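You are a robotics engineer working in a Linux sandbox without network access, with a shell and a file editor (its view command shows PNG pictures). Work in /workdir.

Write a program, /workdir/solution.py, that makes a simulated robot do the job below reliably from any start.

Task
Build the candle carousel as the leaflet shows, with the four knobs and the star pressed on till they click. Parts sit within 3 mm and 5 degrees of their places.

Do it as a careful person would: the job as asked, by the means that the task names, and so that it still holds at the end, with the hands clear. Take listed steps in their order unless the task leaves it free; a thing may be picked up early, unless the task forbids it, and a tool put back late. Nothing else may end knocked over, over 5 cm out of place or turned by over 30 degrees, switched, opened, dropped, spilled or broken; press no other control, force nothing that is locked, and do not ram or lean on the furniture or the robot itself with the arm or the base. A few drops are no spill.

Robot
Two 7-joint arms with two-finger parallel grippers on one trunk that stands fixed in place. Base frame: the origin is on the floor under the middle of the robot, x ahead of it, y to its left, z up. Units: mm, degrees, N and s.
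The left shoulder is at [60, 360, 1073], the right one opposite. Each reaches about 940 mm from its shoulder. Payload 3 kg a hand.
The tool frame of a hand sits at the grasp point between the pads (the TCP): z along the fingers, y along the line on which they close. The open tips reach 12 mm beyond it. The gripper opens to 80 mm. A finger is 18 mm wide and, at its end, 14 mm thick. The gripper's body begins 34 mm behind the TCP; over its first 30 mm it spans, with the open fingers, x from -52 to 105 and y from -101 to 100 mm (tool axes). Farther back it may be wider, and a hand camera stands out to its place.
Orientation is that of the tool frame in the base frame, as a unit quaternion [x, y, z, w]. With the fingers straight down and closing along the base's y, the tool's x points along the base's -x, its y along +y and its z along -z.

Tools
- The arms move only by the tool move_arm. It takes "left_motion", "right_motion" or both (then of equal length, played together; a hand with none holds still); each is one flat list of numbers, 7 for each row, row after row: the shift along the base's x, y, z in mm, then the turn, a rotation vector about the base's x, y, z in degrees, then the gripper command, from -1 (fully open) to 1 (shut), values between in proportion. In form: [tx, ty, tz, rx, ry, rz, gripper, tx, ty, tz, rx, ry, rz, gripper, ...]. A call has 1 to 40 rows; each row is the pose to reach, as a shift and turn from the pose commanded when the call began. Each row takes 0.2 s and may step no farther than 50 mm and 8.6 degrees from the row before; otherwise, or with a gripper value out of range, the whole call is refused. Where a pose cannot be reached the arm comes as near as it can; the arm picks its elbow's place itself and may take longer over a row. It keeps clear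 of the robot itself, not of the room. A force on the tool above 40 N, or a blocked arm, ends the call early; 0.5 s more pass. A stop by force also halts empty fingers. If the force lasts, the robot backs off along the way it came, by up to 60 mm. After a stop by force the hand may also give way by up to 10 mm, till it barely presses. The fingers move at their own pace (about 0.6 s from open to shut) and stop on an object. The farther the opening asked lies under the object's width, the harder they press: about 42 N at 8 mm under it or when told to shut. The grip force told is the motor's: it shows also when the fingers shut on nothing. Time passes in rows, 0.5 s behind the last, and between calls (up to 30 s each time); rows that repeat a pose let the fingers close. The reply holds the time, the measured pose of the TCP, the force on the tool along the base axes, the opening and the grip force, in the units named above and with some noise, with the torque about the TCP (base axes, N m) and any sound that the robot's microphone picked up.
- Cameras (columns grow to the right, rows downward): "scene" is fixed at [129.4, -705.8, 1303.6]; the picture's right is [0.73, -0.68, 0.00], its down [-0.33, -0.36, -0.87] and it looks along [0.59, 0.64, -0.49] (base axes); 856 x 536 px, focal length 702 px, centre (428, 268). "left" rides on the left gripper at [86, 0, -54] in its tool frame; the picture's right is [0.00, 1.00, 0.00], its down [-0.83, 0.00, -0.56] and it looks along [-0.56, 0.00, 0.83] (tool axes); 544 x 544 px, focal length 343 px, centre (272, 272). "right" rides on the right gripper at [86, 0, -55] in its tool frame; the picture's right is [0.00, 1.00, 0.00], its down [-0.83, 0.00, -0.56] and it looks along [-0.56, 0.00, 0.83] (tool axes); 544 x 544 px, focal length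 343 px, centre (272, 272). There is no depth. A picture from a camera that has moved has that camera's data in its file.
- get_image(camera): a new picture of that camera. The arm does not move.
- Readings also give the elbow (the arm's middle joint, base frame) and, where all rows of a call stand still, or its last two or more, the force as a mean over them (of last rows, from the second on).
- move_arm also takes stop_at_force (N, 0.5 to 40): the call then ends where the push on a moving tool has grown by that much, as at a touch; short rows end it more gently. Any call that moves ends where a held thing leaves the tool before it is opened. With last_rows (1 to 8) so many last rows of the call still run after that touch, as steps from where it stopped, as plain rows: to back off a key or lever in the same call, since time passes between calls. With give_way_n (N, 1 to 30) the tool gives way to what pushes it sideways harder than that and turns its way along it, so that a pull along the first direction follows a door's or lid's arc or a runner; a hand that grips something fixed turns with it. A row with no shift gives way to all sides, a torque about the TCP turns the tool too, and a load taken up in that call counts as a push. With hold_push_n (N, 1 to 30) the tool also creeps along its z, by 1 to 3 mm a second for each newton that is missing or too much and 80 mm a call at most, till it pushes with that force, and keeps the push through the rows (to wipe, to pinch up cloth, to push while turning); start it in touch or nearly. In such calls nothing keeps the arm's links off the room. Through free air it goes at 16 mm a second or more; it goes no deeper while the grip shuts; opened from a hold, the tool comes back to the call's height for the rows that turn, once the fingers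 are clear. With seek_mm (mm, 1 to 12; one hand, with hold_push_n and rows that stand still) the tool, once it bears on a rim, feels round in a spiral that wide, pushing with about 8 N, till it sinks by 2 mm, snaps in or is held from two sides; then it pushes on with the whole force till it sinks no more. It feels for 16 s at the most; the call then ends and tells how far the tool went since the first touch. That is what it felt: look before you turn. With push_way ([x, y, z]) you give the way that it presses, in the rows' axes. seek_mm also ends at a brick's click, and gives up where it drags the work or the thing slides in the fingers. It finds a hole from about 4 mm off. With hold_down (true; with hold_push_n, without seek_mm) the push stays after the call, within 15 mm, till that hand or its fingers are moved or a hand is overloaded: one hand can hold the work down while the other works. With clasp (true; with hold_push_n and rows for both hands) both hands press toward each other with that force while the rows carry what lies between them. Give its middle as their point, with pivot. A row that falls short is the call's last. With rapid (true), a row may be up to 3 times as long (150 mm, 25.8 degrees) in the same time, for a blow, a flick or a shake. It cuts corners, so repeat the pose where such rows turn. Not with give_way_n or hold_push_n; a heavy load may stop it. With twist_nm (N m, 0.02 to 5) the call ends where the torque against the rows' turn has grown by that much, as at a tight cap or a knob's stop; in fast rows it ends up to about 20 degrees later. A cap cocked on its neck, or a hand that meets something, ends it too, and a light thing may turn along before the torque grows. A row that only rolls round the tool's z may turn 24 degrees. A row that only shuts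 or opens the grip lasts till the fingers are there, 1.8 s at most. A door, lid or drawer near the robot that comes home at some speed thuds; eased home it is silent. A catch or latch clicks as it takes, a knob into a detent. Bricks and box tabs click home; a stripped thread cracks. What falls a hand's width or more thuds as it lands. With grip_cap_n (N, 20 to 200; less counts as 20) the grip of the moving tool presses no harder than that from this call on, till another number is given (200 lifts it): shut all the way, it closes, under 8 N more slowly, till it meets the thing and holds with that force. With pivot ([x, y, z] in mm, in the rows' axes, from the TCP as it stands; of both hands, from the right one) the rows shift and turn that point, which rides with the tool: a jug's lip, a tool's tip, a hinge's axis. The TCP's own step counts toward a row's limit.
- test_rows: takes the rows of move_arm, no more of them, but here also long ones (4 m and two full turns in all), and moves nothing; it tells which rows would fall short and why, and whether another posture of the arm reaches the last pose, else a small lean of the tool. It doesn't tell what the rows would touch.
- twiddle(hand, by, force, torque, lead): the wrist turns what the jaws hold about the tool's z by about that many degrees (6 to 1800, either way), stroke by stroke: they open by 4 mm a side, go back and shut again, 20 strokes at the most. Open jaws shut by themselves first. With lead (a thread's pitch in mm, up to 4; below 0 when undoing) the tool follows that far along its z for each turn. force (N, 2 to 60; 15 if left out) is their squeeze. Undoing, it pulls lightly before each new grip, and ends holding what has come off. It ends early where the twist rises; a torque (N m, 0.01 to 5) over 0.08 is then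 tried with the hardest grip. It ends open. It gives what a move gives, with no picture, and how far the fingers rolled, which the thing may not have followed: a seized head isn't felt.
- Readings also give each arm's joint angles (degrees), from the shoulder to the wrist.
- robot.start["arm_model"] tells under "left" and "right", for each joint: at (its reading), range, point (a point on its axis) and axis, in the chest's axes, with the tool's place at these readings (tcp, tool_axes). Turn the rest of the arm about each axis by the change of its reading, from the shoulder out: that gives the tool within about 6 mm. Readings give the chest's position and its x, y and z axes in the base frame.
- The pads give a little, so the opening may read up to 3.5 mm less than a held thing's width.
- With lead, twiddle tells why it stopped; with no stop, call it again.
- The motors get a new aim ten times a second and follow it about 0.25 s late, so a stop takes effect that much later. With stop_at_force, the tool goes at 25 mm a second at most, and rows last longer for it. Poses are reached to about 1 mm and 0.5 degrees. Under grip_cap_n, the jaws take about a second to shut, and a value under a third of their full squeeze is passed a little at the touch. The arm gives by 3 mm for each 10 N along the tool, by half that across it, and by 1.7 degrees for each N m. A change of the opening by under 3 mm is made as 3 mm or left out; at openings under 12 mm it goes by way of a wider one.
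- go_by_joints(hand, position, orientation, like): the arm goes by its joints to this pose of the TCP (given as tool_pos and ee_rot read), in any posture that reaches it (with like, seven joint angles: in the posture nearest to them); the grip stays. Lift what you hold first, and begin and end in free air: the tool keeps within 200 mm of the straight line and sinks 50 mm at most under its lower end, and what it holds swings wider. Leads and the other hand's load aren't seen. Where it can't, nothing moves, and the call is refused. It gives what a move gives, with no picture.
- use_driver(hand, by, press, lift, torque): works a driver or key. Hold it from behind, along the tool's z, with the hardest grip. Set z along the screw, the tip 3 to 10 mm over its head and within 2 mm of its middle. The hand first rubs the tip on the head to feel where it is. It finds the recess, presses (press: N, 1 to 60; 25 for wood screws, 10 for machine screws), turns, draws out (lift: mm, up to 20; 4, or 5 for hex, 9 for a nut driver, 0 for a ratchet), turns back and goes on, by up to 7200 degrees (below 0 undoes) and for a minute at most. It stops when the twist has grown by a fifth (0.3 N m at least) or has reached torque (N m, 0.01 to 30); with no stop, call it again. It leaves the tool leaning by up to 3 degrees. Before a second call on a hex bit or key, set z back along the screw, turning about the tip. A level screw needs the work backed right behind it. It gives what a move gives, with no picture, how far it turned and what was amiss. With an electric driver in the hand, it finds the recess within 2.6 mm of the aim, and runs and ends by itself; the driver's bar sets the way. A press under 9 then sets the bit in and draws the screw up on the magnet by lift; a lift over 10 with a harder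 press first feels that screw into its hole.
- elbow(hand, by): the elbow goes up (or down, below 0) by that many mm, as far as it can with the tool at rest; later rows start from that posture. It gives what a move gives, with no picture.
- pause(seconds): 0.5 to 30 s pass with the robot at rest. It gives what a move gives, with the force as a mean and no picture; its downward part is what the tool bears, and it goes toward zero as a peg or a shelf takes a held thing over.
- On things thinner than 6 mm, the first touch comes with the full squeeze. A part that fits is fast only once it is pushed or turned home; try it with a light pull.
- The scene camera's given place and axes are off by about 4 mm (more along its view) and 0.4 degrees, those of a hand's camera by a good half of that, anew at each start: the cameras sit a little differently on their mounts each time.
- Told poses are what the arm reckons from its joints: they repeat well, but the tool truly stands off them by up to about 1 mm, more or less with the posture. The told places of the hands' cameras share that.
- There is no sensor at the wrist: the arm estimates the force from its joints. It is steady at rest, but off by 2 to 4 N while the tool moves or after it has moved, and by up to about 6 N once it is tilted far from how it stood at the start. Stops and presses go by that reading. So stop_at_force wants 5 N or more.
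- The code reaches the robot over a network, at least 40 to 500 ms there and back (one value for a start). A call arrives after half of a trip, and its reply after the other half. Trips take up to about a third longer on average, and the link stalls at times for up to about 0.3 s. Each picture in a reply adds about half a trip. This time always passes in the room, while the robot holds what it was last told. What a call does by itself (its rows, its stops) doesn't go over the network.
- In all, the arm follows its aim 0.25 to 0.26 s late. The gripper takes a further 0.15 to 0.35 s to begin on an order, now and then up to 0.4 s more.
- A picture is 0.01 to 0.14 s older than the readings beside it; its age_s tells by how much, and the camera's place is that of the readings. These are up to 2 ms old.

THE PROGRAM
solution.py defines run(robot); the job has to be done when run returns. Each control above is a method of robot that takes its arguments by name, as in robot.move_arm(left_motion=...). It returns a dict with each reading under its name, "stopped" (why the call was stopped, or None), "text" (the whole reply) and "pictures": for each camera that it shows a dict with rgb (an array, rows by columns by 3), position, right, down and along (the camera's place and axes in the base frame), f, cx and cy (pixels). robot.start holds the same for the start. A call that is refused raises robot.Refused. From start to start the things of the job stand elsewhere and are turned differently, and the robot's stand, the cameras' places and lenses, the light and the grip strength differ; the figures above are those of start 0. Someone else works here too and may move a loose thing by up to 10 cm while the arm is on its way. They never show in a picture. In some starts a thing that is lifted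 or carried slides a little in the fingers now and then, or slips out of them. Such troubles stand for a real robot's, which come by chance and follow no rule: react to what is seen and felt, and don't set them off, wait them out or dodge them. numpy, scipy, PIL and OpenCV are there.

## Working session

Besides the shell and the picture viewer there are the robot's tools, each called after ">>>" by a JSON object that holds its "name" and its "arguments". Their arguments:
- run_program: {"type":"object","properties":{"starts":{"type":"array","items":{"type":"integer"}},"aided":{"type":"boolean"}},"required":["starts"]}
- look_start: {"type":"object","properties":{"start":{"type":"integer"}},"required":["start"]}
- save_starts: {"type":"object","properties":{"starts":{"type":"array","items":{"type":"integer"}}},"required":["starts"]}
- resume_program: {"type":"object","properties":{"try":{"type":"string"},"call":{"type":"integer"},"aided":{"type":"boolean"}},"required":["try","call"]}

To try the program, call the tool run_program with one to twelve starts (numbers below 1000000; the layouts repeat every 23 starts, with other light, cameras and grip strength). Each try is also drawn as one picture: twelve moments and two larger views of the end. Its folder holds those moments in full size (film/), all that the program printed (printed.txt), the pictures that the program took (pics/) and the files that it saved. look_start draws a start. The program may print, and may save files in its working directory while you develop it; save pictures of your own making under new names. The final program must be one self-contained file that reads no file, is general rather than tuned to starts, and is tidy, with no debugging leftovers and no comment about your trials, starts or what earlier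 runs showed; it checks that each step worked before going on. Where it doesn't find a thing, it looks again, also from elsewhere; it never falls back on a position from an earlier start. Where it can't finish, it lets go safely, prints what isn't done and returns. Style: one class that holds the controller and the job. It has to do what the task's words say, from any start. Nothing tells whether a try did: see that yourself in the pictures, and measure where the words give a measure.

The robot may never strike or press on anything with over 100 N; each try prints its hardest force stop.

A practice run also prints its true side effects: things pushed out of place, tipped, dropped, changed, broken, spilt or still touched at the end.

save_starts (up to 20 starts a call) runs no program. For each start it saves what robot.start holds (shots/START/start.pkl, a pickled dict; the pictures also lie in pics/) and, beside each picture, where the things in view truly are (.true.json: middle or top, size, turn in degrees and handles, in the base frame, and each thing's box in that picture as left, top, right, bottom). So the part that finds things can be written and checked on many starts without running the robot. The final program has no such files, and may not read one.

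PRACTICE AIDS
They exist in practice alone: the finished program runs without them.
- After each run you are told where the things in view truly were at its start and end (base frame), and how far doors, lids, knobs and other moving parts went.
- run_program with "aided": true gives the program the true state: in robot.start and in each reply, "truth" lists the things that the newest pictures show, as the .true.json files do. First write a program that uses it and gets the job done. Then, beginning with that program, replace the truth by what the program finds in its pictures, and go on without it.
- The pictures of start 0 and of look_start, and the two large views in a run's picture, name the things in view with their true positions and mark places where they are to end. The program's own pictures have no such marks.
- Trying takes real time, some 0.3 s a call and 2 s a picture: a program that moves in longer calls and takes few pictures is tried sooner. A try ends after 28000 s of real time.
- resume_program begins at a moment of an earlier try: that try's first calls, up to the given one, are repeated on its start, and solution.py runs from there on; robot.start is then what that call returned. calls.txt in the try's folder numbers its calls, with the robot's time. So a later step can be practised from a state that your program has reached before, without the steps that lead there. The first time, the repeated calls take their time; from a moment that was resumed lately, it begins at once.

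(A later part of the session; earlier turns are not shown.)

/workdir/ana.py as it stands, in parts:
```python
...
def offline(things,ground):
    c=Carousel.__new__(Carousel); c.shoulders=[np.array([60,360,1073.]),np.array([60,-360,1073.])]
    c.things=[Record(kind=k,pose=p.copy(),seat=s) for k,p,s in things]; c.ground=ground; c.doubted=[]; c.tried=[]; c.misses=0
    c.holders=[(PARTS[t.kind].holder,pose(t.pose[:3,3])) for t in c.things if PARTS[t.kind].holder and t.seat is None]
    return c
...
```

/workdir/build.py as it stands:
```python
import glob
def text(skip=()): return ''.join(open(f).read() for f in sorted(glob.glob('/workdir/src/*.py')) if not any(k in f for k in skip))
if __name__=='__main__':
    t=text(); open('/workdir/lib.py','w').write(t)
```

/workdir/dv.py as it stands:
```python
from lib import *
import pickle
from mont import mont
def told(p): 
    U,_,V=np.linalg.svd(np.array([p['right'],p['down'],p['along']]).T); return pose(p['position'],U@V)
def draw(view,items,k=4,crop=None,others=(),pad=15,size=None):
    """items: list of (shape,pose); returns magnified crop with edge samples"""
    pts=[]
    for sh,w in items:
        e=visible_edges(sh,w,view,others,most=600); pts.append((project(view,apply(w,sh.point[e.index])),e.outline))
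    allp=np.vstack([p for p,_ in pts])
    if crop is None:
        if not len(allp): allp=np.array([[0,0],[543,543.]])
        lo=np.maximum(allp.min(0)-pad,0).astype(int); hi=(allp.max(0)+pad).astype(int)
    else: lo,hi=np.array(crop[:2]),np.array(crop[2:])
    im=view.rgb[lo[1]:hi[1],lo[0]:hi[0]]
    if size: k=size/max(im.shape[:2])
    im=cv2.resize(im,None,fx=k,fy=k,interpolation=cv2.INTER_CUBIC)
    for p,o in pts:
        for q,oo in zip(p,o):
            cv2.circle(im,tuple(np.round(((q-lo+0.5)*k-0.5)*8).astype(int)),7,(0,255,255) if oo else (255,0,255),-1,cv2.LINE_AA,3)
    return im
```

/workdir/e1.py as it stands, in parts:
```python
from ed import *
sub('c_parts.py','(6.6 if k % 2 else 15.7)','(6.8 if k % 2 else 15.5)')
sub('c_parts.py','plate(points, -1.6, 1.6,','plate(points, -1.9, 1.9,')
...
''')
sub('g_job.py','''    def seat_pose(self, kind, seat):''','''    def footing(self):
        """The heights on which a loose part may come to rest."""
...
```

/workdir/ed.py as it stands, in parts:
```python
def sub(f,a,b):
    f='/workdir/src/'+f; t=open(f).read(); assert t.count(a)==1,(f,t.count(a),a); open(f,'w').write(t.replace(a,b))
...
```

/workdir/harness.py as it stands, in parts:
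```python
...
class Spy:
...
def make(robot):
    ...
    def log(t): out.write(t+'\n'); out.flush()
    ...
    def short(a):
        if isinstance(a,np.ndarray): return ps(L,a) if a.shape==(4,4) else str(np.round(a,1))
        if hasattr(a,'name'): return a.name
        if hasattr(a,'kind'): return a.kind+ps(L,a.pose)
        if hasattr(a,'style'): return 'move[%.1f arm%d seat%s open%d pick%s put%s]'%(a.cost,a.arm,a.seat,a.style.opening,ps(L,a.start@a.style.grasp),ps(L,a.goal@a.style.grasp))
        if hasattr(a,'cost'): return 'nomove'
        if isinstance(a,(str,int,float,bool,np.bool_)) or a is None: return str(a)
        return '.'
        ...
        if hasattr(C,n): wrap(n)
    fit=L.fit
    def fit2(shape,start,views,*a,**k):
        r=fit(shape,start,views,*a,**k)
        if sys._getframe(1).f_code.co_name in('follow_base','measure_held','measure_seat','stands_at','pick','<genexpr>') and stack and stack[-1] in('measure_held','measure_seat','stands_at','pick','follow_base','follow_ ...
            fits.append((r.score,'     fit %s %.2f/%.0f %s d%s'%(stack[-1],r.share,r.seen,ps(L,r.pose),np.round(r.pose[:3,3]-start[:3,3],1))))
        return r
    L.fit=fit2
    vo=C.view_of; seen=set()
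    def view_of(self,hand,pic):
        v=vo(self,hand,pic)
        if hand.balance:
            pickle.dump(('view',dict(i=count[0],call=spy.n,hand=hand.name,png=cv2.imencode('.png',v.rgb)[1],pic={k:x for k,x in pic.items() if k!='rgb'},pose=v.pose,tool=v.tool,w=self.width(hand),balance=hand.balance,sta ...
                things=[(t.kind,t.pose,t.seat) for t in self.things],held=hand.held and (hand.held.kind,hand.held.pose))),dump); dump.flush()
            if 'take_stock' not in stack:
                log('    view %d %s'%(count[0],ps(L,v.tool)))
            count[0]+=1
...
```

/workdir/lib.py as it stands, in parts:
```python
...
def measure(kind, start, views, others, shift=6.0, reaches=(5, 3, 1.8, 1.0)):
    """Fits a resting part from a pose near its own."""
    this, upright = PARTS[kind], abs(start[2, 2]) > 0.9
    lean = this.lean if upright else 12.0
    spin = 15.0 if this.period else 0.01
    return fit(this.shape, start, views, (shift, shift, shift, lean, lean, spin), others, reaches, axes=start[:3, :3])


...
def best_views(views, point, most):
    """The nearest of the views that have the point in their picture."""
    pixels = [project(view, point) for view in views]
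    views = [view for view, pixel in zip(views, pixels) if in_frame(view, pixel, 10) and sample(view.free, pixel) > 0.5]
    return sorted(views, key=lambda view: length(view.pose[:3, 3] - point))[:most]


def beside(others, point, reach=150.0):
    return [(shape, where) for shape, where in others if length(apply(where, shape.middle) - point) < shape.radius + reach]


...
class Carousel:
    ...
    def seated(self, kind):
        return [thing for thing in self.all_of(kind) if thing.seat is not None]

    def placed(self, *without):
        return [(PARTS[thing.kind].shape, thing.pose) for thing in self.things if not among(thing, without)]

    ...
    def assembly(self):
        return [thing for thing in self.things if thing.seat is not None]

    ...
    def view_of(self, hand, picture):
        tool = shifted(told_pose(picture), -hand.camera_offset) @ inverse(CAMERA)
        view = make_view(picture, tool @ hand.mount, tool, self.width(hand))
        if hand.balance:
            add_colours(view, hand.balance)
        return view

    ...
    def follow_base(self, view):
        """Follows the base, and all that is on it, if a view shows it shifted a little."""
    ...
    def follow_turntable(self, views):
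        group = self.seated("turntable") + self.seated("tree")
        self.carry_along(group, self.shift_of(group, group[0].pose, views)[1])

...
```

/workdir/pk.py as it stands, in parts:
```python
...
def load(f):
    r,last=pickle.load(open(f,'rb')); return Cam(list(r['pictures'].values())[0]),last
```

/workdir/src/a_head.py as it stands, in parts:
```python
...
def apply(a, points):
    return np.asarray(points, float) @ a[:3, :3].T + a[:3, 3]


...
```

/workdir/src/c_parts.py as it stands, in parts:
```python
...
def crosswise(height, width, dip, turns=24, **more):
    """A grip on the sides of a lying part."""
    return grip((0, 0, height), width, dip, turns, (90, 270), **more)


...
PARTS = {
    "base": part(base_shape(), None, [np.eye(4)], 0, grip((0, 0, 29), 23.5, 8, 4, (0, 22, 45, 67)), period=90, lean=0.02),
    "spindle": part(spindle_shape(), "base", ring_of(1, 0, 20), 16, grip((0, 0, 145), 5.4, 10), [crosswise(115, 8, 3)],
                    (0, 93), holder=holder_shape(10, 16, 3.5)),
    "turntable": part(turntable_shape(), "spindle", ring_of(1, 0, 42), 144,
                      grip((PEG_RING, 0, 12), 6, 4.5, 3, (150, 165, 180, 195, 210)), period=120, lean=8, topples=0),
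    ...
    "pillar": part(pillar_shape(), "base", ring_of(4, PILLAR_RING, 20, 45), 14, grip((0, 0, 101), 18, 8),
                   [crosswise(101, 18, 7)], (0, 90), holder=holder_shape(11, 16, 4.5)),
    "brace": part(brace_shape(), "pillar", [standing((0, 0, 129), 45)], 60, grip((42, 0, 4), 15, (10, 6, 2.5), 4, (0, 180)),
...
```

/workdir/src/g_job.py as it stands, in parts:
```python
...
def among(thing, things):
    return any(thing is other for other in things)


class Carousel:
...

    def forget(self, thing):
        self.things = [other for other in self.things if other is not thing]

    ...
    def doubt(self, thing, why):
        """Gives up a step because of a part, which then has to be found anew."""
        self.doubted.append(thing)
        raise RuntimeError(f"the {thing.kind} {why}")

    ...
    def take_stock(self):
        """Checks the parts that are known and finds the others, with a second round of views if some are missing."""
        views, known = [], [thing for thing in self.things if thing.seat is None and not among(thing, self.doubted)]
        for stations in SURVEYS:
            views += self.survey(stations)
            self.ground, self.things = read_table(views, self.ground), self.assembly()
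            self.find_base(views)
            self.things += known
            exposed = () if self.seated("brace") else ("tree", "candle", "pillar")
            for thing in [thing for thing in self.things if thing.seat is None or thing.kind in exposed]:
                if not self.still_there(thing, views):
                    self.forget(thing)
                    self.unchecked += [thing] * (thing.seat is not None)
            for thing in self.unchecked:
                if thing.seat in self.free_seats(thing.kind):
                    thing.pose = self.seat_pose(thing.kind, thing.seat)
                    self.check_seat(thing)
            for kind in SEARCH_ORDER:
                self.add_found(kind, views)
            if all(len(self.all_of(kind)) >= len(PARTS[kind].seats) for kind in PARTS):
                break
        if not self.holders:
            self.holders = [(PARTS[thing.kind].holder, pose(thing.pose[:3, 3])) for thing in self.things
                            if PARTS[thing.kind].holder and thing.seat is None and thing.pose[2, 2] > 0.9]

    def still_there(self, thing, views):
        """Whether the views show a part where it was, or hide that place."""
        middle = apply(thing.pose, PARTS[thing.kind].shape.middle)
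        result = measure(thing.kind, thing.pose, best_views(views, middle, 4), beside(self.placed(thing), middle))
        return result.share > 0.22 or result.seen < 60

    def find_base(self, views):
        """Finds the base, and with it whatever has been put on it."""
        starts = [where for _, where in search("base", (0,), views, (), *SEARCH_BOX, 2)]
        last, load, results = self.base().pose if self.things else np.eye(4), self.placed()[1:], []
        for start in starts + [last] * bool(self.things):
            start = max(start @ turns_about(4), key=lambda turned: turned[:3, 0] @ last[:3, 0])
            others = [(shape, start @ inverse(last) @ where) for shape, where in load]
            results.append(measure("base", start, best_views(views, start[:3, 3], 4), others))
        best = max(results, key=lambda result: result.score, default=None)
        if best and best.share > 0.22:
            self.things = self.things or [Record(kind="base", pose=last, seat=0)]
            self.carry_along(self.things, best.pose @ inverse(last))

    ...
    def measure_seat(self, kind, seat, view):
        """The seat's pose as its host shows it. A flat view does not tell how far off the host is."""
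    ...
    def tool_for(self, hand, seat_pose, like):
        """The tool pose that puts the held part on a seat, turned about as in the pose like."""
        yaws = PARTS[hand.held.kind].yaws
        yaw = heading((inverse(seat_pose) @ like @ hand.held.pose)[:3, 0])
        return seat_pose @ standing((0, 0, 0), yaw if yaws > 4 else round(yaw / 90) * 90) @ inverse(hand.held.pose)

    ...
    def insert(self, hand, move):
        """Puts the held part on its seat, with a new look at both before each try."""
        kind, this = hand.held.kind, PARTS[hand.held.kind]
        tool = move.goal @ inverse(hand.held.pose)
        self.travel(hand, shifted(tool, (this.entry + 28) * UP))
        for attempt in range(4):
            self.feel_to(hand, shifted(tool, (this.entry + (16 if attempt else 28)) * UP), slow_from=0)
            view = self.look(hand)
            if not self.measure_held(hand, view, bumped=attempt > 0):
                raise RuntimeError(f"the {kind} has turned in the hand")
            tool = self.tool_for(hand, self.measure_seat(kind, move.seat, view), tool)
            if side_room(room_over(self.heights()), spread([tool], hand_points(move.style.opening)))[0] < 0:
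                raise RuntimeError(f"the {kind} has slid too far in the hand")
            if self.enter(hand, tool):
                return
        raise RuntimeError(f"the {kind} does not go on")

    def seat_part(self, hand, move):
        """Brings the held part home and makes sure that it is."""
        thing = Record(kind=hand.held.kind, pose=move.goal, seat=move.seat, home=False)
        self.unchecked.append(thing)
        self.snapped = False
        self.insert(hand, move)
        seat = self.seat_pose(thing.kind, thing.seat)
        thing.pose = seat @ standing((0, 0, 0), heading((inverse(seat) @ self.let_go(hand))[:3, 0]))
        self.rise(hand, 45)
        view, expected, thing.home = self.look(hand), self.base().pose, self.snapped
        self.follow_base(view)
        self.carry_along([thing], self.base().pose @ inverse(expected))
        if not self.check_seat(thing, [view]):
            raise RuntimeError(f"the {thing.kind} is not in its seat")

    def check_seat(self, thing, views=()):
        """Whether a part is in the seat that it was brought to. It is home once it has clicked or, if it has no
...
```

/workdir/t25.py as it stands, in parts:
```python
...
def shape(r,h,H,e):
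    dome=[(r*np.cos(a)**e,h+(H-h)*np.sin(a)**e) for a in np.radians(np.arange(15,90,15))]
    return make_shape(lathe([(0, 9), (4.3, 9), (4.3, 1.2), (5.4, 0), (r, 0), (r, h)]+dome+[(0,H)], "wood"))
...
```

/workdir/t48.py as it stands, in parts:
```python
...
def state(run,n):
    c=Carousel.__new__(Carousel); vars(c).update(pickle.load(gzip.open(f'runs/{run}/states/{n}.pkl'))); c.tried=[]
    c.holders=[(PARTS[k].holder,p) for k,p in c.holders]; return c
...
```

```bash
cd /workdir && cat src/e_search.py; sed -n 1,172p src/d_vision.py
```

```text
# ---------------------------------------------------------------- finding things

VOXEL = 3.0
SEARCH_BOX = np.array([[500, -600, TABLE - 1], [960, 680, TABLE + 20]])


def box_around(point, reach, top=SEARCH_BOX[1, 2]):
    return np.array([[*(point[:2] - reach), SEARCH_BOX[0, 2]], [*(point[:2] + reach), top]])


def unexplained(view, known, colour):
    """The view's pixels that show neither the fingers nor this colour on any of the known (shape, pose) pairs."""
    free = view.free.copy()
    for shape, where in known:
        for piece in shape.pieces:
            points = apply(where, piece.skin if piece.colour == colour else np.zeros((0, 3)))
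            for pixel, depth in zip(project(view, points), apply(view.into, points)[:, 2]):
                if depth > 30 and abs(pixel).max() < 2000:
                    cv2.circle(free, (int(pixel[0]), int(pixel[1])), int(view.f / depth * 4.8) + 1, 0, -1)
    return free


def lens_of(view):
    return np.array([[view.f, 0, view.centre[0]], [0, view.f, view.centre[1]], [0, 0, 1]]) @ view.into[:3]


def stain(view, known, colour, power=1):
    """For each pixel: how well it has a colour that the known parts do not explain, and whether it counts."""
    mask = unexplained(view, known, colour)
    return cv2.merge([view.colours[COLOURS.index(colour)] ** power * mask, mask])


def colour_volume(views, known, colour, low, size, step=VOXEL):
    """For each cell of a box (indexed z, y, x), how well the views agree that it has the colour."""
    total = np.zeros((*size[::-1], 2), np.float32)
    for view in views:
        image = stain(view, known, colour)
        for k, layer in enumerate(total):
            warp = lens_of(view) @ [[step, 0, low[0]], [0, step, low[1]], [0, 0, low[2] + k * step], [0, 0, 1]]
            layer += cv2.warpPerspective(image, warp, layer.shape[1::-1], flags=cv2.INTER_LINEAR | cv2.WARP_INVERSE_MAP)
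    return total[..., 0] / np.maximum(total[..., 1], 1.5)


def resting(shape, tilt, roll=0):
    """The shape rolled about its axis and tipped over, with its middle over the origin and its lowest point on it.
    A tilt below 0 puts it on its edge."""
    tipped = pose(turn=(tilt, 0, 0)) @ standing(-shape.middle * UP, roll + 90 * (tilt < 0))
    return shifted(tipped, -apply(tipped, shape.skin)[:, 2].min() * UP)


@lru_cache(None)
def probes(kind, tilt, count, depth=0.8):
    """For each colour of a resting part: points that should have it, and points beside them that should not."""
    shape = PARTS[kind].shape
    where = resting(shape, tilt)
    skin = apply(where, shape.skin)
    grid = np.mgrid[tuple(slice(a, b, 2.0) for a, b in zip(skin.min(0) - (9, 9, -2), skin.max(0) + (9, 9, 0)))]
    grid, out = np.moveaxis(grid, 0, -1), {}
    for colour in dict.fromkeys(piece.colour for piece in shape.pieces):
        pieces = Record(pieces=[piece for piece in shape.pieces if piece.colour == colour])
        gap = distance(pieces, apply(inverse(where), grid.reshape(-1, 3))).reshape(grid.shape[:3])
        inside, beside = grid[gap < -depth], grid[(gap < 8) & (gap.min(2, keepdims=True) > 3.5)]
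        out[colour] = [points[np.random.default_rng(0).choice(len(points), count)] for points in (inside, beside)]
    return out


def rests(kind, tilts, step):
    """The ways in which a part may rest: tilt and yaw, in steps that move its ends by about step mm."""
    this = PARTS[kind]
    for tilt in tilts:
        period = 360 if tilt % 180 else this.period
        count = max(int(np.radians(period) * min(this.shape.radius, 60) / step), 1)
        yield from ((tilt, yaw) for yaw in np.arange(count) * period / count)


def search(kind, tilts, views, known, low, high, most):
    """Likely poses of a part whose foot lies in a box, by its colours alone: (score, pose), the best first."""
    shape = PARTS[kind].shape
    edge, count = int(shape.radius / VOXEL) + 5, 60 if shape.radius > 40 else 30
    low = np.array(low, float) - VOXEL * np.array([edge, edge, 0])
    levels = int((high[2] - low[2]) / VOXEL) + 1
    tall = max(apply(resting(shape, tilt), shape.skin)[:, 2].max() for tilt in (0, *tilts))
    size = np.r_[((high[:2] - low[:2]) / VOXEL).astype(int) + edge, levels + int(tall / VOXEL) + 4]
    volumes = {colour: colour_volume(views, known, colour, low, size).ravel() for colour in probes(kind, 0, count)}
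    strides = np.array([1, size[0], size[0] * size[1]])
    everywhere = np.mgrid[edge:size[0] - edge, edge:size[1] - edge, :levels].reshape(3, -1).T @ strides
    main = next(iter(volumes))
    stained = np.flatnonzero(volumes[main] > 0.4)
    allowed = np.zeros(size.prod(), bool)
    allowed[everywhere] = True
    found = []
    for tilt, yaw in rests(kind, tilts, 8.0):
        turn = standing((0, 0, 0), yaw)
        offsets = {colour: [np.round(apply(turn, points) / VOXEL).astype(int) @ strides for points in pair]
                   for colour, pair in probes(kind, tilt, count).items()}
        cells = np.unique(np.concatenate([stained - offset for offset in offsets[main][0][:3]]))
        cells = cells[allowed[np.clip(cells, 0, len(allowed) - 1)]]
        cells = cells[volumes[main][cells[:, None] + offsets[main][0][:10]].mean(1) > 0.35]
        score = np.mean([volumes[colour][cells[:, None] + inside].mean(1) - volumes[colour][cells[:, None] + beside].mean(1)
                         for colour, (inside, beside) in offsets.items()], axis=0)
        places = low + VOXEL * np.column_stack(np.unravel_index(cells, size[::-1])[::-1])
        found += [(score[i], standing(places[i], yaw) @ resting(shape, tilt)) for i in peaks(score, places, most)]
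    middles = np.array([apply(where, shape.middle) for _, where in found]).reshape(-1, 3)
    return [found[i] for i in peaks(np.array([score for score, _ in found]), middles, most)]


def search_askew(kind, views, known, place):
    """Likely poses of a flat part that leans on the carousel: random poses, of which the best are varied less and less."""
    shape, dice = PARTS[kind].shape, np.random.default_rng(0)
    pairs = {colour: np.vstack(pair) - resting(shape, 0)[:3, 3] for colour, pair in probes(kind, 0, 100, 0.1).items()}
    stains = {colour: [stain(view, known, colour, 2) for view in views] for colour in pairs}

    def match(poses, colour):
        points, total = spread(poses, pairs[colour]), 0
        for view, image in zip(views, stains[colour]):
            lens = lens_of(view).astype(np.float32)
            seen = points @ lens[:, :3].T + lens[:, 3]
            total += cv2.remap(image, seen[..., :2] / np.maximum(seen[..., 2:], 1), None, cv2.INTER_LINEAR)
        total = total.reshape(len(poses), 2, 100, 2).sum(2)
        return total[..., 0] / np.maximum(total[..., 1], 200) @ (1, -1)

    middles = place + dice.uniform((-110, -110, 20), (110, 110, 185), (30000, 3))
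    turns = Rotation.from_rotvec(dice.normal(0, 0.3, middles.shape) * (1, 1, 0))
    turns *= Rotation.from_rotvec(dice.uniform(0, 2 * np.pi, (len(turns), 1)) * UP)
    for reach in (0, 14, 12, 10, 8, 6, 4, 3, 2):
        steps = reach * dice.random((len(turns), 1)) * dice.normal(size=(2, *middles.shape))
        middles, turns = middles + steps[0], Rotation.from_rotvec(steps[1] / 60) * turns
        poses = np.tile(np.eye(4), (len(turns), 1, 1))
        poses[:, :3, :3], poses[:, :3, 3] = turns.as_matrix(), middles - turns.apply(shape.middle)
        score = np.mean([match(poses, colour) for colour in pairs], axis=0)
        found = [(score[i], poses[i]) for i in peaks(score, middles, 4)]
        best = np.repeat(np.argsort(-score)[:400], 60)
        middles, turns = middles[best], turns[best]
    return found


def peaks(score, places, most):
    """The indices of the best scores, none of them close to a better one."""
    score, out = score.copy(), []
    while len(out) < most and len(score) and score.max() > 0.08:
        out.append(score.argmax())
        score[np.hypot(*(places - places[out[-1]])[:, :2].T) < 14] = 0
    return out


def measure(kind, start, views, others, shift=6.0, reaches=(5, 3, 1.8, 1.0)):
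    """Fits a resting part from a pose near its own."""
    this, upright = PARTS[kind], abs(start[2, 2]) > 0.9
    lean = this.lean if upright else 12.0
    spin = 15.0 if this.period else 0.01
    return fit(this.shape, start, views, (shift, shift, shift, lean, lean, spin), others, reaches, axes=start[:3, :3])


def sinking(shape, where, floor):
    """How deep a pose lies in the floor: the least and the most that the floor's steps leave open."""
    points = apply(where, shape.skin)
    under = np.array([floor[cells(points + 4 * toward(azimuth))] for azimuth in range(0, 360, 90)])
    return (under.min(0) - points[:, 2]).max(), (under.max(0) - points[:, 2]).max()


def unrest(shape, where, floor):
    """From 0 to 1: how far a pose is from resting on the floor, neither sunk into it nor floating."""
    least, most = sinking(shape, where, floor)
    return float(np.clip((max(least, -most - 1) - 2) / 4, 0, 1))


def rested(kind, where, floor):
    """A pose that nearly rests on the floor, made to rest on it. On level ground a part takes one of its known tilts."""
    shape, tipped = PARTS[kind].shape, angle(where[:3, 2], UP)
    least, most = sinking(shape, where, floor)
    excess = min((tipped - abs(tilt) for tilt in PARTS[kind].tilts), key=abs)
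    if least == most and abs(excess) < 6:
        middle = apply(where, shape.middle)
        where = pose(middle, excess * unit(swing(where[:3, 2], UP))) @ pose(-middle) @ where
        least, _ = sinking(shape, where, floor)
    return shifted(where, least * UP) if -2.5 < least < 4 else where


def settle(kind, tilts, near, views, others, floor):
    """Tries every way in which a part may rest about where a pose is, and keeps the one that fits best."""
    shape, tries = PARTS[kind].shape, []
    middle = apply(near, shape.middle)
    foot = np.r_[middle[:2], apply(near, shape.skin)[:, 2].min()]
    scale = max(max(view.f / length(view.pose[:3, 3] - middle) for view in views), 1.3)

    def merit(result):
        return result.score - 0.2 * result.seen * unrest(shape, result.pose, floor)

    for start in [near] + [standing(foot, yaw) @ resting(shape, tilt) for tilt, yaw in rests(kind, tilts, 10.0)]:
        tries.append(measure(kind, start, views, others, reaches=(2.8 * scale, 1.3 * scale)))
    best = sorted(tries, key=merit)[-5:]
    return max((measure(kind, result.pose, views, others, reaches=(3, 1.8, 1.0)) for result in best), key=merit)


def measure_closely(kind, start, views, others, floor):
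    this = PARTS[kind]
    others = beside(others, apply(start, this.shape.middle))
    if this.topples:
        return settle(kind, this.tilts, start, views, others, floor)
    return measure(kind, start, views, others, reaches=(8, 5, 3, 1.8, 1.0))


def overlaps(shape, where, others):
    """Whether a shape lies in one of the others, or is one of them."""
    for other, place in others:
        gap = distance(other, apply(inverse(place) @ where, shape.skin))
        if (gap < 1.5).mean() > 0.4 or (distance(shape, apply(inverse(where) @ place, other.skin)) < -2.5).sum() > 2:
            return True
        if (gap < -3).mean() > 0.03:
            return True
    return False


def best_views(views, point, most):
    """The nearest of the views that have the point in their picture."""
    pixels = [project(view, point) for view in views]
    views = [view for view, pixel in zip(views, pixels) if in_frame(view, pixel, 10) and sample(view.free, pixel) > 0.5]
    return sorted(views, key=lambda view: length(view.pose[:3, 3] - point))[:most]


def beside(others, point, reach=150.0):
    return [(shape, where) for shape, where in others if length(apply(where, shape.middle) - point) < shape.radius + reach]


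def on_table(ground, point):
    """Whether a point is over the table and in front of the leaflet."""
    return cv2.dilate(ground.table.astype(np.uint8), disc(5))[cells(point)] and ground.floor[cells(point)] <= TABLE + 2 * MAT


def confirm(kind, tilts, candidates, views, known, ground, floor, count):
    """Those candidates of a search whose edges fit and that are none of the known (shape, pose) pairs, the surest first."""
    shape, fitted, found = PARTS[kind].shape, [], []
    for colour_score, where in candidates:
        middle = apply(where, shape.middle)
        sure = [(shape, result.pose) for result in fitted if result.trust > 1.2]
        near, others = best_views(views, middle, 4), beside(list(known) + sure, middle)
        if len(sure) == count or not near or not on_table(ground, middle) or overlaps(shape, where, others):
            continue
        if len(tilts) > 1 or kind == "turntable":
            result = settle(kind, tilts, where, near, others, floor)
        else:
            result = measure(kind, where, near, others, reaches=(8, 5, 3, 1.8, 1.0))
        result.trust = result.share + colour_score - 0.2 * unrest(shape, result.pose, floor)
        if result.share > 0.22 and result.trust > 0.6 and not overlaps(shape, result.pose, others):
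            fitted.append(result)
    for result in sorted(fitted, key=lambda result: -result.trust):
        if not overlaps(shape, result.pose, [(shape, other.pose) for other in found]):
            found.append(result)
    return found


def find(kind, tilts, views, known, ground, floor, count, box=SEARCH_BOX):
    """Parts of a kind that rest in a box over the table."""
    return confirm(kind, tilts, search(kind, tilts, views, known, *box, 2 * count + 4), views, known, ground, floor, count)


def find_fallen(kind, views, known, ground, floor, place):
    """Parts of a kind that have come to lie anyhow on the carousel at a place."""
    if PARTS[kind].lying:
        return find(kind, (0, 25, 60, 90, 120, 155), views, known, ground, floor, 1, box_around(place, 125, TABLE + 185))
    return confirm(kind, (0,), search_askew(kind, views, known, place), views, known, ground, floor, 1)
# ---------------------------------------------------------------- pictures

def project(view, points):
    local = apply(view.into, points)
    return view.centre + view.f * local[..., :2] / np.maximum(local[..., 2:], 1.0)


def rays(view, pixels):
    flat = (np.asarray(pixels, float) - view.centre) / view.f
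    return unit(np.concatenate([flat, np.ones(flat.shape[:-1] + (1,))], -1) @ view.pose[:3, :3].T)


def on_level(view, pixels, height):
    way = rays(view, pixels)
    return view.pose[:3, 3] + way * (height - view.pose[2, 3]) / np.minimum(way[..., 2:], -1e-3)


def sample(image, pixels):
    grid = pixels.reshape(-1, 2).astype(np.float32)
    padded = np.pad(grid, ((0, -len(grid) % 512), (0, 0))).reshape(-1, 512, 2)
    values = cv2.remap(image, padded, None, cv2.INTER_LINEAR, borderMode=cv2.BORDER_REPLICATE)
    return values.reshape((-1,) + image.shape[2:])[:len(grid)].reshape(pixels.shape[:-1] + image.shape[2:])


def in_frame(view, pixels, margin=3):
    return ((pixels > margin) & (pixels < np.array(view.rgb.shape[1::-1]) - 1 - margin)).all(-1)


def tones(rgb):
    """Saturation, hue and brightness, on a scale that the exposure does not change."""
    red, green, blue = cv2.split(np.log(cv2.GaussianBlur(rgb.astype(np.float32), (0, 0), 1.0) + 6))
    return red - blue, 2 * green - red - blue, (red + green + blue) / 3


def colour_balance(views):
    """A camera's colour cast and gain, from the table and the mats in its views."""
    ground = np.mgrid[600:880:4, -480:540:4, TABLE:TABLE + 1].reshape(3, -1).T
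    seen = np.vstack([sample(cv2.merge(tones(view.rgb)[:2]), pixels[sample(view.free, pixels) * in_frame(view, pixels) > 0])
                      for view in views for pixels in [project(view, ground)]])
    table, mat = (np.median(seen[abs(seen[:, 0] - np.percentile(seen[:, 0], p)) < 0.1], axis=0) for p in (80, 8))
    for _ in range(4):
        table, mat = (np.median(seen[np.abs(seen - middle).max(1) < 0.15], axis=0) for middle in (table, mat))
    return Record(table=table, gain=1.05 / np.clip(table[0] - mat[0], 0.8, 1.35))


def add_colours(view, balance):
    """Gives the view a map for each colour: how well each pixel matches it, from 0 to 1."""
    saturation, hue, brightness = tones(view.rgb)
    seen = (0.73 + (saturation - float(balance.table[0])) * float(balance.gain),
            0.25 + (hue - float(balance.table[1])) * float(balance.gain), brightness)
    view.colours = np.array([1 / (1 + sum(((s - m) / w) ** 2 for s, m, w in zip(seen, *tone)) ** 2)
                             for tone in TONES.values()], np.float32)


def told_pose(picture):
    left, _, right = np.linalg.svd(np.column_stack([picture["right"], picture["down"], picture["along"]]))
    return pose(picture["position"], left @ right)


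def make_view(picture, camera, tool, opening):
    """A hand camera's picture with the poses of camera and tool."""
    red, green, blue = cv2.split(np.log(cv2.GaussianBlur(picture["rgb"].astype(np.float32), (0, 0), 0.7) + 25))
    view = Record(rgb=picture["rgb"], pose=camera, into=inverse(camera), tool=tool, f=picture["f"], colours=None,
                  centre=np.array([picture["cx"], picture["cy"]]) - 0.5, free=np.ones(red.shape, np.float32),
                  contrast=cv2.merge([(red + green + blue) / 3, 1.6 * (red - green), 1.6 * (green - blue)]),
                  blockers=[(fingers(round(opening)), tool)])
    for finger in view.blockers[0][0].pieces:
        corners = np.round(project(view, apply(tool, finger.skin))).astype(np.int32)
        cv2.fillConvexPoly(view.free, cv2.convexHull(corners), 0)
    return view


def visible_edges(shape, where, view, others=(), most=260):
    """The shape's edge samples that the view should show: index, and whether each is on the outline."""
    eye = apply(inverse(where), view.pose[:3, 3])
    sight = eye - shape.point
    front_a, front_b = (shape.side_a * sight).sum(1) > 0, (shape.side_b * sight).sum(1) > 0
    outline = front_a != front_b
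    index = np.flatnonzero(outline | (front_a & front_b & shape.sharp))
    index = index[in_frame(view, project(view, apply(where, shape.point[index])))]
    share = max(len(index) / (2 * most), 1)
    index = index[(np.arange(len(index)) * 0.618034 % 1) * share < 1]
    if shape.pieces:
        index = index[~hidden(shape, shape.point[index], eye, -0.3)]
    for other, place in list(others) + view.blockers:
        into = inverse(place)
        index = index[~hidden(other, apply(into @ where, shape.point[index]), apply(into, view.pose[:3, 3]), 0.3)]
    return Record(index=index, outline=outline[index], share=share)


def match_edges(shape, where, view, edges, reach, pivot):
    """Looks across each edge sample for the picture's edge: its offset in pixels, the trust in it, the
    offset's change with a shift and turn of the shape, and the length of edge (pixels) that the sample stands for."""
    index, turn = edges.index, where[:3, :3]
    points = apply(where, shape.point[index])
    sight = points - view.pose[:3, 3]
    outward = (shape.side_a[index] + shape.side_b[index]) @ turn.T
    tangent = shape.tangent[index] @ turn.T
    across = np.cross(tangent, sight)
    across *= np.where((across * outward).sum(1) < 0, -1, 1)[:, None]
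    across = np.where(shape.sharp[index, None], across, np.cross(sight, np.cross(outward, sight)))
    across = across @ view.pose[:3, :3]
    across /= np.maximum(np.hypot(across[:, 0], across[:, 1]), 1e-9)[:, None]
    normal, depth = across[:, :2], sight @ view.pose[:3, 2]
    pull = across @ view.pose[:3, :3].T * (view.f / depth)[:, None]
    slope = np.column_stack([pull, np.radians(np.cross(points - pivot, pull))])

    steps = np.arange(-np.ceil(2.2 * reach) - 1.5, np.ceil(2.2 * reach) + 1.6, 0.5 if reach < 3 else 1.0)
    spots = project(view, points)[:, None] + steps[:, None] * normal[:, None]
    side = normal[:, None, ::-1] * [0.7, -0.7]
    seen = sample(view.contrast, spots + side) + sample(view.contrast, spots - side)
    strength = np.linalg.norm(seen[:, 2:] - seen[:, :-2], axis=2) / (4 * (steps[1] - steps[0]))
    before, here, after = strength[:, :-2], strength[:, 1:-1], strength[:, 2:]
    offset = steps[2:-2] + (steps[1] - steps[0]) * np.clip(
        0.5 * (before - after) / np.minimum(before - 2 * here + after, -1e-6), -0.5, 0.5)
    weight = ((here >= before) & (here > after)) * here ** 2 / (here ** 2 + 0.045 ** 2)
    if view.colours is not None:
        inner = np.clip(np.round(spots[:, 2:-2] - 2 * normal[:, None]).astype(int), 0,
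                        np.array(view.rgb.shape[1::-1]) - 1)
        weight *= 0.15 + 0.85 * view.colours[shape.colour[index, None], inner[..., 1], inner[..., 0]]
    weight *= np.exp(-0.5 * (offset / reach) ** 2)
    keen = weight ** 2 * np.sqrt(here)
    offset = (keen * offset).sum(1) / (keen.sum(1) + 1e-12)
    extent = shape.span[index] * view.f / depth * np.linalg.norm(np.cross(tangent, unit(sight)), axis=1)
    return offset, weight.max(1), slope, extent * edges.share * np.where(edges.outline, 1.0, 0.6)


def fit(shape, start, views, slack, others=(), reaches=(5, 3, 1.8, 1.0), pivot=None, axes=None, prior=None):
    """Fits the shape's edges to the views. slack: how far it may shift along and turn about the given axes.
    Gives the pose, the share of its edges that were found, a score, and the doubt left in the six figures."""
    prior = start if prior is None else prior
    pivot = shape.middle if pivot is None else np.array(pivot, float)
    frame = np.kron(np.eye(2), np.eye(3) if axes is None else axes)
    stiff = np.zeros((7, 7))
    stiff[:6, :6], stiff[6, 6] = frame @ np.diag(1 / np.square(np.array(slack, float))) @ frame.T, 1 / 0.25 ** 2
    where, bleed, normal = start, 0.0, stiff
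    found = total = 0.0
    for stage, reach in enumerate(reaches):
        if stage != len(reaches) - 1 or not stage:
            edges = [visible_edges(shape, where, view, others) for view in views]
        for _ in range(3):
            centre = apply(where, pivot)
            away = np.r_[centre - apply(prior, pivot), turn_of(where[:3, :3] @ prior[:3, :3].T), bleed]
            normal, pull, found, total = stiff.copy(), -stiff @ away, 0.0, 0.0
            for view, seen in zip(views, edges):
                if len(seen.index):
                    offset, trust, slope, extent = match_edges(shape, where, view, seen, reach, centre)
                    slope = np.column_stack([slope, seen.outline])
                    weight = trust * extent / (8 * (0.2 + 0.25 * reach) ** 2)
                    normal += slope.T @ (slope * weight[:, None])
                    pull += slope.T @ (weight * (offset - bleed * seen.outline))
                    found, total = found + trust @ extent, total + extent.sum()
            step = np.linalg.solve(normal, pull)
            where = pose(centre + step[:3], step[3:6]) @ pose(-centre) @ where
            bleed += step[6]
    doubt = np.sqrt(np.diag(frame.T @ np.linalg.inv(normal)[:6, :6] @ frame))
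    return Record(pose=where, share=found / max(total, 30.0), score=found - 0.3 * total, seen=total, doubt=doubt)


def camera_mount(pictures):
    """Where a hand's camera truly sits in the tool frame, from how it sees the open finger pads."""
    views, pads = [make_view(picture, CAMERA, np.eye(4), 80) for picture in pictures], pad_edges(80)
    shifts = np.mgrid[-8:8.1:0.8, -8:8.1:0.8, -8:8.1:0.8].reshape(3, -1).T
    outward, score = 0.6 * unit(pads.side_a + pads.side_b)[::4], 0
    for view in views:
        view.blockers = []
        outside, inside = (sample(view.contrast[..., 0], project(view, pads.point[::4] + shifts[:, None] + side))
                           for side in (outward, -outward))
        score += np.clip(outside - inside, -0.2, 0.4).sum(1)
    result = fit(pads, pose(shifts[score.argmax()]), views, (3, 3, 3, 0.15, 0.15, 0.15), reaches=(3, 1.5, 1.0),
                 pivot=CAMERA[:3, 3], prior=np.eye(4))
    return pose(turn=(0, -0.25, 0)) @ inverse(result.pose) @ CAMERA
```

```bash
cd /workdir; cp -r src src_ctx10; cat ed.py t48.py; cat exp_drop.py; cat exp.json; cat runs/038_start65/pics/365_right.json; find runs -name views.pkl -size +1k | head -20; df -h /workdir | tail -1
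```

```text
def sub(f,a,b):
    f='/workdir/src/'+f; t=open(f).read(); assert t.count(a)==1,(f,t.count(a),a); open(f,'w').write(t.replace(a,b))
def block(f,first,nxt,new):
    """replace from text `first` up to (not including) text `nxt` (None: end of file)"""
    f='/workdir/src/'+f; t=open(f).read(); assert t.count(first)==1,(t.count(first),first); i=t.index(first); j=t.index(nxt,i+1) if nxt else len(t); open(f,'w').write(t[:i]+new+t[j:])
from t21 import *
import gzip
def state(run,n):
    c=Carousel.__new__(Carousel); vars(c).update(pickle.load(gzip.open(f'runs/{run}/states/{n}.pkl'))); c.tried=[]
    c.holders=[(PARTS[k].holder,p) for k,p in c.holders]; return c
def ms(m): return 'NOWAY' if m.cost==np.inf else '[%.1f %s %s>%s seat %s goal %s]'%(m.cost,'LR'[m.arm],tl(m.start@m.style.grasp),tl(m.goal@m.style.grasp),m.seat,ps(m.goal))
if __name__=='__main__':
  for run,n,k in(('015_start10',443,'star'),('015_start12',153,'tree'),('015_start5',457,'knob')):
    c=state(run,n); x=[t for t in c.all_of(k) if t.seat is None][0]; t=time.time(); m=c.plan_for(x); print(run,ps(x.pose),ms(m),'%.0fs'%(time.time()-t))
    t=time.time(); s=plan_shove(k,x.pose,c.ground.table,c.shoulders,room_over(c.heights(x)))
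    if s.cost<np.inf:
        x.pose=shifted(x.pose,0.8*s.shift); print('  shove',round(s.cost,1),s.arm,ps(s.tool),s.shift.round(),'%.0fs'%(time.time()-t),ms(c.plan_for(x)))
import json
def experiment(c):
    job=json.load(open('/workdir/exp.json')); kind=job['kind']; at=list(job['at']); seat=c.seat_part; n=len(c.seated(kind))
    def drop(hand,move):
        if not at or hand.held.kind!=kind: return seat(hand,move)
        dx,dy=at.pop(0); c.travel(hand,shifted(move.goal@inverse(hand.held.pose),(dx,dy,PARTS[kind].entry+28)))
        c.let_go(hand); c.rise(hand,60); c.tried=[]; raise RuntimeError('dropped %d %d'%(dx,dy))
    c.seat_part=drop; ok=True; c.take_stock=lambda: type(c).take_stock(c); bad=0
    while len(c.seated(kind))==n and bad<3:
        k=len(at); ok=c.attempt(c.next_step,not ok); bad=0 if len(at)<k else bad+(not ok)
    print('seated' if bad<3 else 'gave up')
{"kind":"fan","at":[[-4,6],[-25,10],[20,-40],[5,60]]}
{"position": [505.9, 33.4, 936.4], "right": [-0.5114, 0.8592, -0.0168], "down": [0.5245, 0.3275, 0.7859], "along": [0.6807, 0.3931, -0.6181], "f": 343.1, "cx": 272.0, "cy": 272.0, "age_s": 0.036}runs/034_start36/views.pkl
runs/012_start2/views.pkl
runs/009_start2305/views.pkl
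runs/031_start4602/views.pkl
runs/026_start18/views.pkl
runs/009_start2301/views.pkl
runs/009_start2319/views.pkl
runs/009_start2322/views.pkl
runs/009_start2308/views.pkl
runs/007_start2/views.pkl
runs/031_start4600/views.pkl
runs/028_start18/views.pkl
runs/025_start18/views.pkl
runs/027_start18/views.pkl
runs/013_start2/views.pkl
runs/031_start4629/views.pkl
runs/031_start4626/views.pkl
/dev/vda        252G  2.3G   79G   3% /
```

```bash
cd /workdir && cat ana.py | head -50; ls -la runs/*/views.pkl | awk '$5>3000000{print $5,$9}'; cat t21.py | head -20
```

```text
import os
os.environ['OMP_NUM_THREADS']='1'; os.environ['OPENBLAS_NUM_THREADS']='1'
from dv import *
import lib, time, sys, glob
from harness import ps as _ps
def ps(p): return _ps(lib,p)
NAMES={'carousel base':'base','steel spindle':'spindle','white turntable':'turntable','fir tree':'tree','turned pillar':'pillar','red cross brace':'brace','little red candle':'candle','fan wheel':'fan','pillar knob':'knob'}
def records(run):
    f=open(f'/workdir/runs/{run}/views.pkl','rb'); out=[]
    while True:
        try: out.append(pickle.load(f))
        except Exception: return out
def mk(d):
    p=dict(d['pic'],rgb=cv2.imdecode(d['png'],1)); v=make_view(p,d['pose'],d['tool'],d['w']); add_colours(v,d['balance']); v.d=d; return v
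def load(run):
    R=records(run); return Record(raw=[r[1] for r in R if r[0]=='view'],stocks=[r[1:] for r in R if r[0]=='stock'])
def offline(things,ground):
    c=Carousel.__new__(Carousel); c.shoulders=[np.array([60,360,1073.]),np.array([60,-360,1073.])]
    c.things=[Record(kind=k,pose=p.copy(),seat=s) for k,p,s in things]; c.ground=ground; c.doubted=[]; c.tried=[]; c.misses=0
    c.holders=[(PARTS[t.kind].holder,pose(t.pose[:3,3])) for t in c.things if PARTS[t.kind].holder and t.seat is None]
    return c
def showmap(top,extra=None):
    im=cv2.applyColorMap((np.clip((top-735)/200,0,1)**.5*255).astype(np.uint8),cv2.COLORMAP_TURBO)
    if extra is not None: im[~extra]//=2
    return im[120:1000,50:480].transpose(1,0,2)[::-1,::-1,::-1].copy()
def overlay(d,size=544):
    v=mk(d); items=[(PARTS[k].shape,p) for k,p,s in d['things']]
    if d['held']: items.append((PARTS[d['held'][0]].shape,d['tool']@d['held'][1]))
    im=v.rgb.copy()
    for i,(sh,w) in enumerate(items):
        e=visible_edges(sh,w,v,items[:i]+items[i+1:],most=300)
        for q in project(v,apply(w,sh.point[e.index])): im[int(round(q[1])),int(round(q[0]))]=(0,255,255)
    return im
9062888 runs/007_start2/views.pkl
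13590375 runs/009_start2301/views.pkl
12058521 runs/009_start2305/views.pkl
11172942 runs/009_start2308/views.pkl
10805193 runs/009_start2319/views.pkl
13743530 runs/009_start2322/views.pkl
36403357 runs/012_start2/views.pkl
3123220 runs/025_start18/views.pkl
21182072 runs/026_start18/views.pkl
3119153 runs/027_start18/views.pkl
4394013 runs/028_start18/views.pkl
23747472 runs/031_start4600/views.pkl
13693280 runs/031_start4602/views.pkl
14561487 runs/031_start4626/views.pkl
13029289 runs/031_start4629/views.pkl
4310840 runs/034_start36/views.pkl
from ana import *
def tl(T): return '%d/%d'%(round(angle(T[:3,2],-UP)*np.sign(-T[2,0]+1e-6)),round(heading(-T[:3,0])))
def dry(c,pull=True):
    base=c.things[0]
    rows,_=cells(base.pose[:3,3]+np.outer(np.arange(-60,61,20),(0,1,0)))
    front=place_of(rows,c.ground.table[rows].argmax(1))[:,0].max()
    p=base.pose[0,3]-max(front+108,640); print('base',base.pose[:2,3].round(),'pull',round(p))
    if pull and p>0: base.pose=shifted(base.pose,(-p,0,0))
    for kind in list(PARTS)[1:]:
        out=''; t=time.time()
        for n in range(12):
            if not c.free_seats(kind): break
            loose=[x for x in c.all_of(kind) if x.seat is None]
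            if not loose: out+=' MISSING'; break
            ms=[c.plan_for(x,c.seat_goals(kind)) for x in loose]; i=int(np.argmin([m.cost for m in ms])); m=ms[i]; x=loose[i]
            if m.cost==np.inf: out+=' NOWAY '+ps(x.pose); x.seat=c.free_seats(kind)[0]; x.pose=c.seat_pose(kind,x.seat); continue
            out+=' [%.1f %s %s>%s%s]'%(m.cost,'LR'[m.arm],tl(m.start@m.style.grasp),tl(m.goal@m.style.grasp),'' if m.seat is not None else ' via(%d,%d,t%d)'%(*m.goal[:2,3],angle(m.goal[:3,2],UP)))
            x.pose,x.seat=m.goal,m.seat
            if m.seat is None and m.goal[2,2]>0.7: x.pose=standing((*m.goal[:2,3],c.ground.floor[cells(m.goal[:3,3])]),heading(m.goal[:3,0]))
        print(' ',kind,'%.0fs'%(time.time()-t),out,flush=True)
```

```bash
cd /workdir && cat > t85.py <<'E'
from t48 import *
import json
def shares(c,views):
    out=[]
    for x in c.assembly():
        if x.kind in('base',): continue
        m=apply(x.pose,PARTS[x.kind].shape.middle); r=measure(x.kind,x.pose,best_views(views,m,4),beside(c.placed(x),m))
        out.append('%s%.2f/%d'%(x.kind[:2],r.share,r.seen)+('!' if r.share<=0.22 and r.seen>=60 else ''))
    return ' '.join(out)
c=state('037_start65',320); h=c.hands[1]
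p=json.load(open('runs/038_start65/pics/365_right.json')); p['rgb']=cv2.imread('runs/038_start65/pics/365_right.png')[...,::-1].copy()
t=time.time(); print(shares(c,[c.view_of(h,p)]),time.time()-t)
for run in('012_start2','026_start18'):
    R=load(run)
    for d in R.raw:
        if d['stack'][-1:]==['seat_part']:
            c=offline(d['things'],R.stocks[0][1] if R.stocks else None); v=mk(d); c.follow_base(v)
            if c.seated('turntable'): c.follow_turntable([v])
            print(run,d['i'],shares(c,[v]))
E
python t85.py
```

```text
sp0.75/433 tu0.51/338 tr0.18/207! tr0.65/295 tr0.67/337 ca0.85/77 ca0.87/131 ca0.86/158 ca0.72/168 pi0.28/102 pi0.06/378! pi0.69/631 pi0.24/832 0.40206241607666016
```

```bash
cd /workdir && cat > e.py <<'E'
from ed import *
G='g_job.py'
sub(G,'''    def forget(self, thing):
''','''    def exposed(self):
        """The seated parts that can still fall or be knocked out of their seats."""
        return [] if self.seated("brace") else self.seated("tree") + self.seated("candle") + self.seated("pillar")

    def forget(self, thing):
''')
sub(G,'''            exposed = () if self.seated("brace") else ("tree", "candle", "pillar")
            for thing in [thing for thing in self.things if thing.seat is None or thing.kind in exposed]:
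                if not self.still_there(thing, views):
''','''            for thing in self.exposed() + known:
                if among(thing, self.doubted) or not self.still_there(thing, views):
''')
sub(G,'''    def find_base(self, views):
''','''    def review(self, view):
        """Gives up the step if a view shows that a part has left the seat that it was in."""
        for thing in self.exposed():
            if not (among(thing, self.doubted) or self.still_there(thing, [view])):
                self.doubt(thing, "has left its seat")

    def find_base(self, views):
''')
sub(G,'''            tool = self.tool_for(hand, self.measure_seat(kind, move.seat, view), tool)
''','''            tool = self.tool_for(hand, self.measure_seat(kind, move.seat, view), tool)
            self.review(view)
''')
sub(G,'''            raise RuntimeError(f"the {thing.kind} is not in its seat")
''','''            raise RuntimeError(f"the {thing.kind} is not in its seat")
        self.review(view)
''')
sub('c_parts.py','''[crosswise(101, 18, 7)], (0, 90)''','''[crosswise(101, 18, 7), crosswise(54, 18, 7, price=2), crosswise(19, 18, 7, price=4)],
                   (0, 90)''')
E
python e.py && python build.py && python - <<'E'
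t=open('/workdir/harness.py').read()
if 'still_there' not in t:
    t=t.replace("    vo=C.view_of;","""    st=C.still_there
    def still(self,thing,views):
        if thing.seat is not None and len(views)==1:
            m=L.apply(thing.pose,L.PARTS[thing.kind].shape.middle); r=L.measure(thing.kind,thing.pose,L.best_views(views,m,4),L.beside(self.placed(thing),m))
            if r.share<0.36 and r.seen>40: log('     review %s %.2f/%d'%(short(thing),r.share,r.seen))
        return st(self,thing,views)
    C.still_there=still
    vo=C.view_of;""")
    open('/workdir/harness.py','w').write(t)
E
echo '["037_start65",320]' > resume.json; cp stub.py solution.py; ls exp.py
```

```text
ls: cannot access 'exp.py': No such file or directory
```

>>> {"name": "resume_program", "arguments": {"try": "037_start65", "call": 320}}

```text
start 65: the program ran to its end; ended at 2707 s after 626 calls; force stops 0; side effects: none; picture: runs/044_start65/film.png
truly, at the start (base frame, mm): carousel base middle [756.0, 134.0, 758.0], turned -86.0 degrees; steel spindle middle [826.0, 300.0, 833.0], turned -91.0 degrees; white turntable middle [670.0, 481.0, 769.0], turned -32.0 degrees; fir tree middle [835.0, 349.0, 775.0], turned -122.0 degrees; fir tree middle [787.0, 348.0, 775.0], turned 151.0 degrees; fir tree middle [596.0, 242.0, 767.0], turned -54.0 degrees; turned pillar middle [835.0, -60.0, 814.0], turned -90.0 degrees; turned pillar middle [835.0, -115.0, 814.0], turned -90.0 degrees; turned pillar middle [775.0, -60.0, 814.0], turned -90.0 degrees; turned pillar middle [775.0, -115.0, 814.0], turned -90.0 degrees; red cross brace middle [864.0, -276.0, 756.0], turned -73.0 degrees; little red candle middle [680.0, -70.0, 778.0], turned -90.0 degrees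; little red candle middle [680.0, -136.0, 778.0], turned -90.0 degrees; little red candle middle [680.0, -202.0, 778.0], turned -90.0 degrees; little red candle middle [680.0, -268.0, 778.0], turned -90.0 degrees; fan wheel middle [851.0, 508.0, 759.0], turned 79.0 degrees
truly, at the end (base frame, mm): carousel base middle [641.0, 134.0, 758.0], turned -91.0 degrees; steel spindle middle [641.0, 134.0, 843.0], turned -148.0 degrees; white turntable middle [641.0, 135.0, 795.0], turned -65.0 degrees; fir tree middle [611.0, 121.0, 815.0], turned -65.0 degrees; fir tree middle [644.0, 168.0, 815.0], turned 80.0 degrees; fir tree middle [668.0, 116.0, 815.0], turned 86.0 degrees; turned pillar middle [585.0, 84.0, 825.0], turned -80.0 degrees; turned pillar middle [592.0, 184.0, 824.0], turned -102.0 degrees; turned pillar middle [691.0, 182.0, 824.0], turned -152.0 degrees; turned pillar middle [611.0, 90.0, 793.0], turned 53.0 degrees; red cross brace middle [801.0, -295.0, 758.0], turned -82.0 degrees; little red candle middle [721.0, 132.0, 791.0], turned -91.0 degrees; little red candle middle [642.0, 215.0, 791.0], turned -120.0 degrees; little red candle middle [559.0, 135.0, 791.0], turned -57.0 degrees; little red candle middle [639.0, 53.0, 791.0], turned -47.0 degrees; fan wheel middle [851.0, 508.0, 759.0], turned 79.0 degrees
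Hitch: the brace slipped out of the hand
Hitch: the pillar is not where it was
Hitch: the pillar is not where it was
Hitch: the pillar is not where it was
Hitch: the pillar is not where it was
Hitch: the pillar is not where it was
Hitch: the pillar is not where it was
Not done: pillar, brace, knob, fan, star
```

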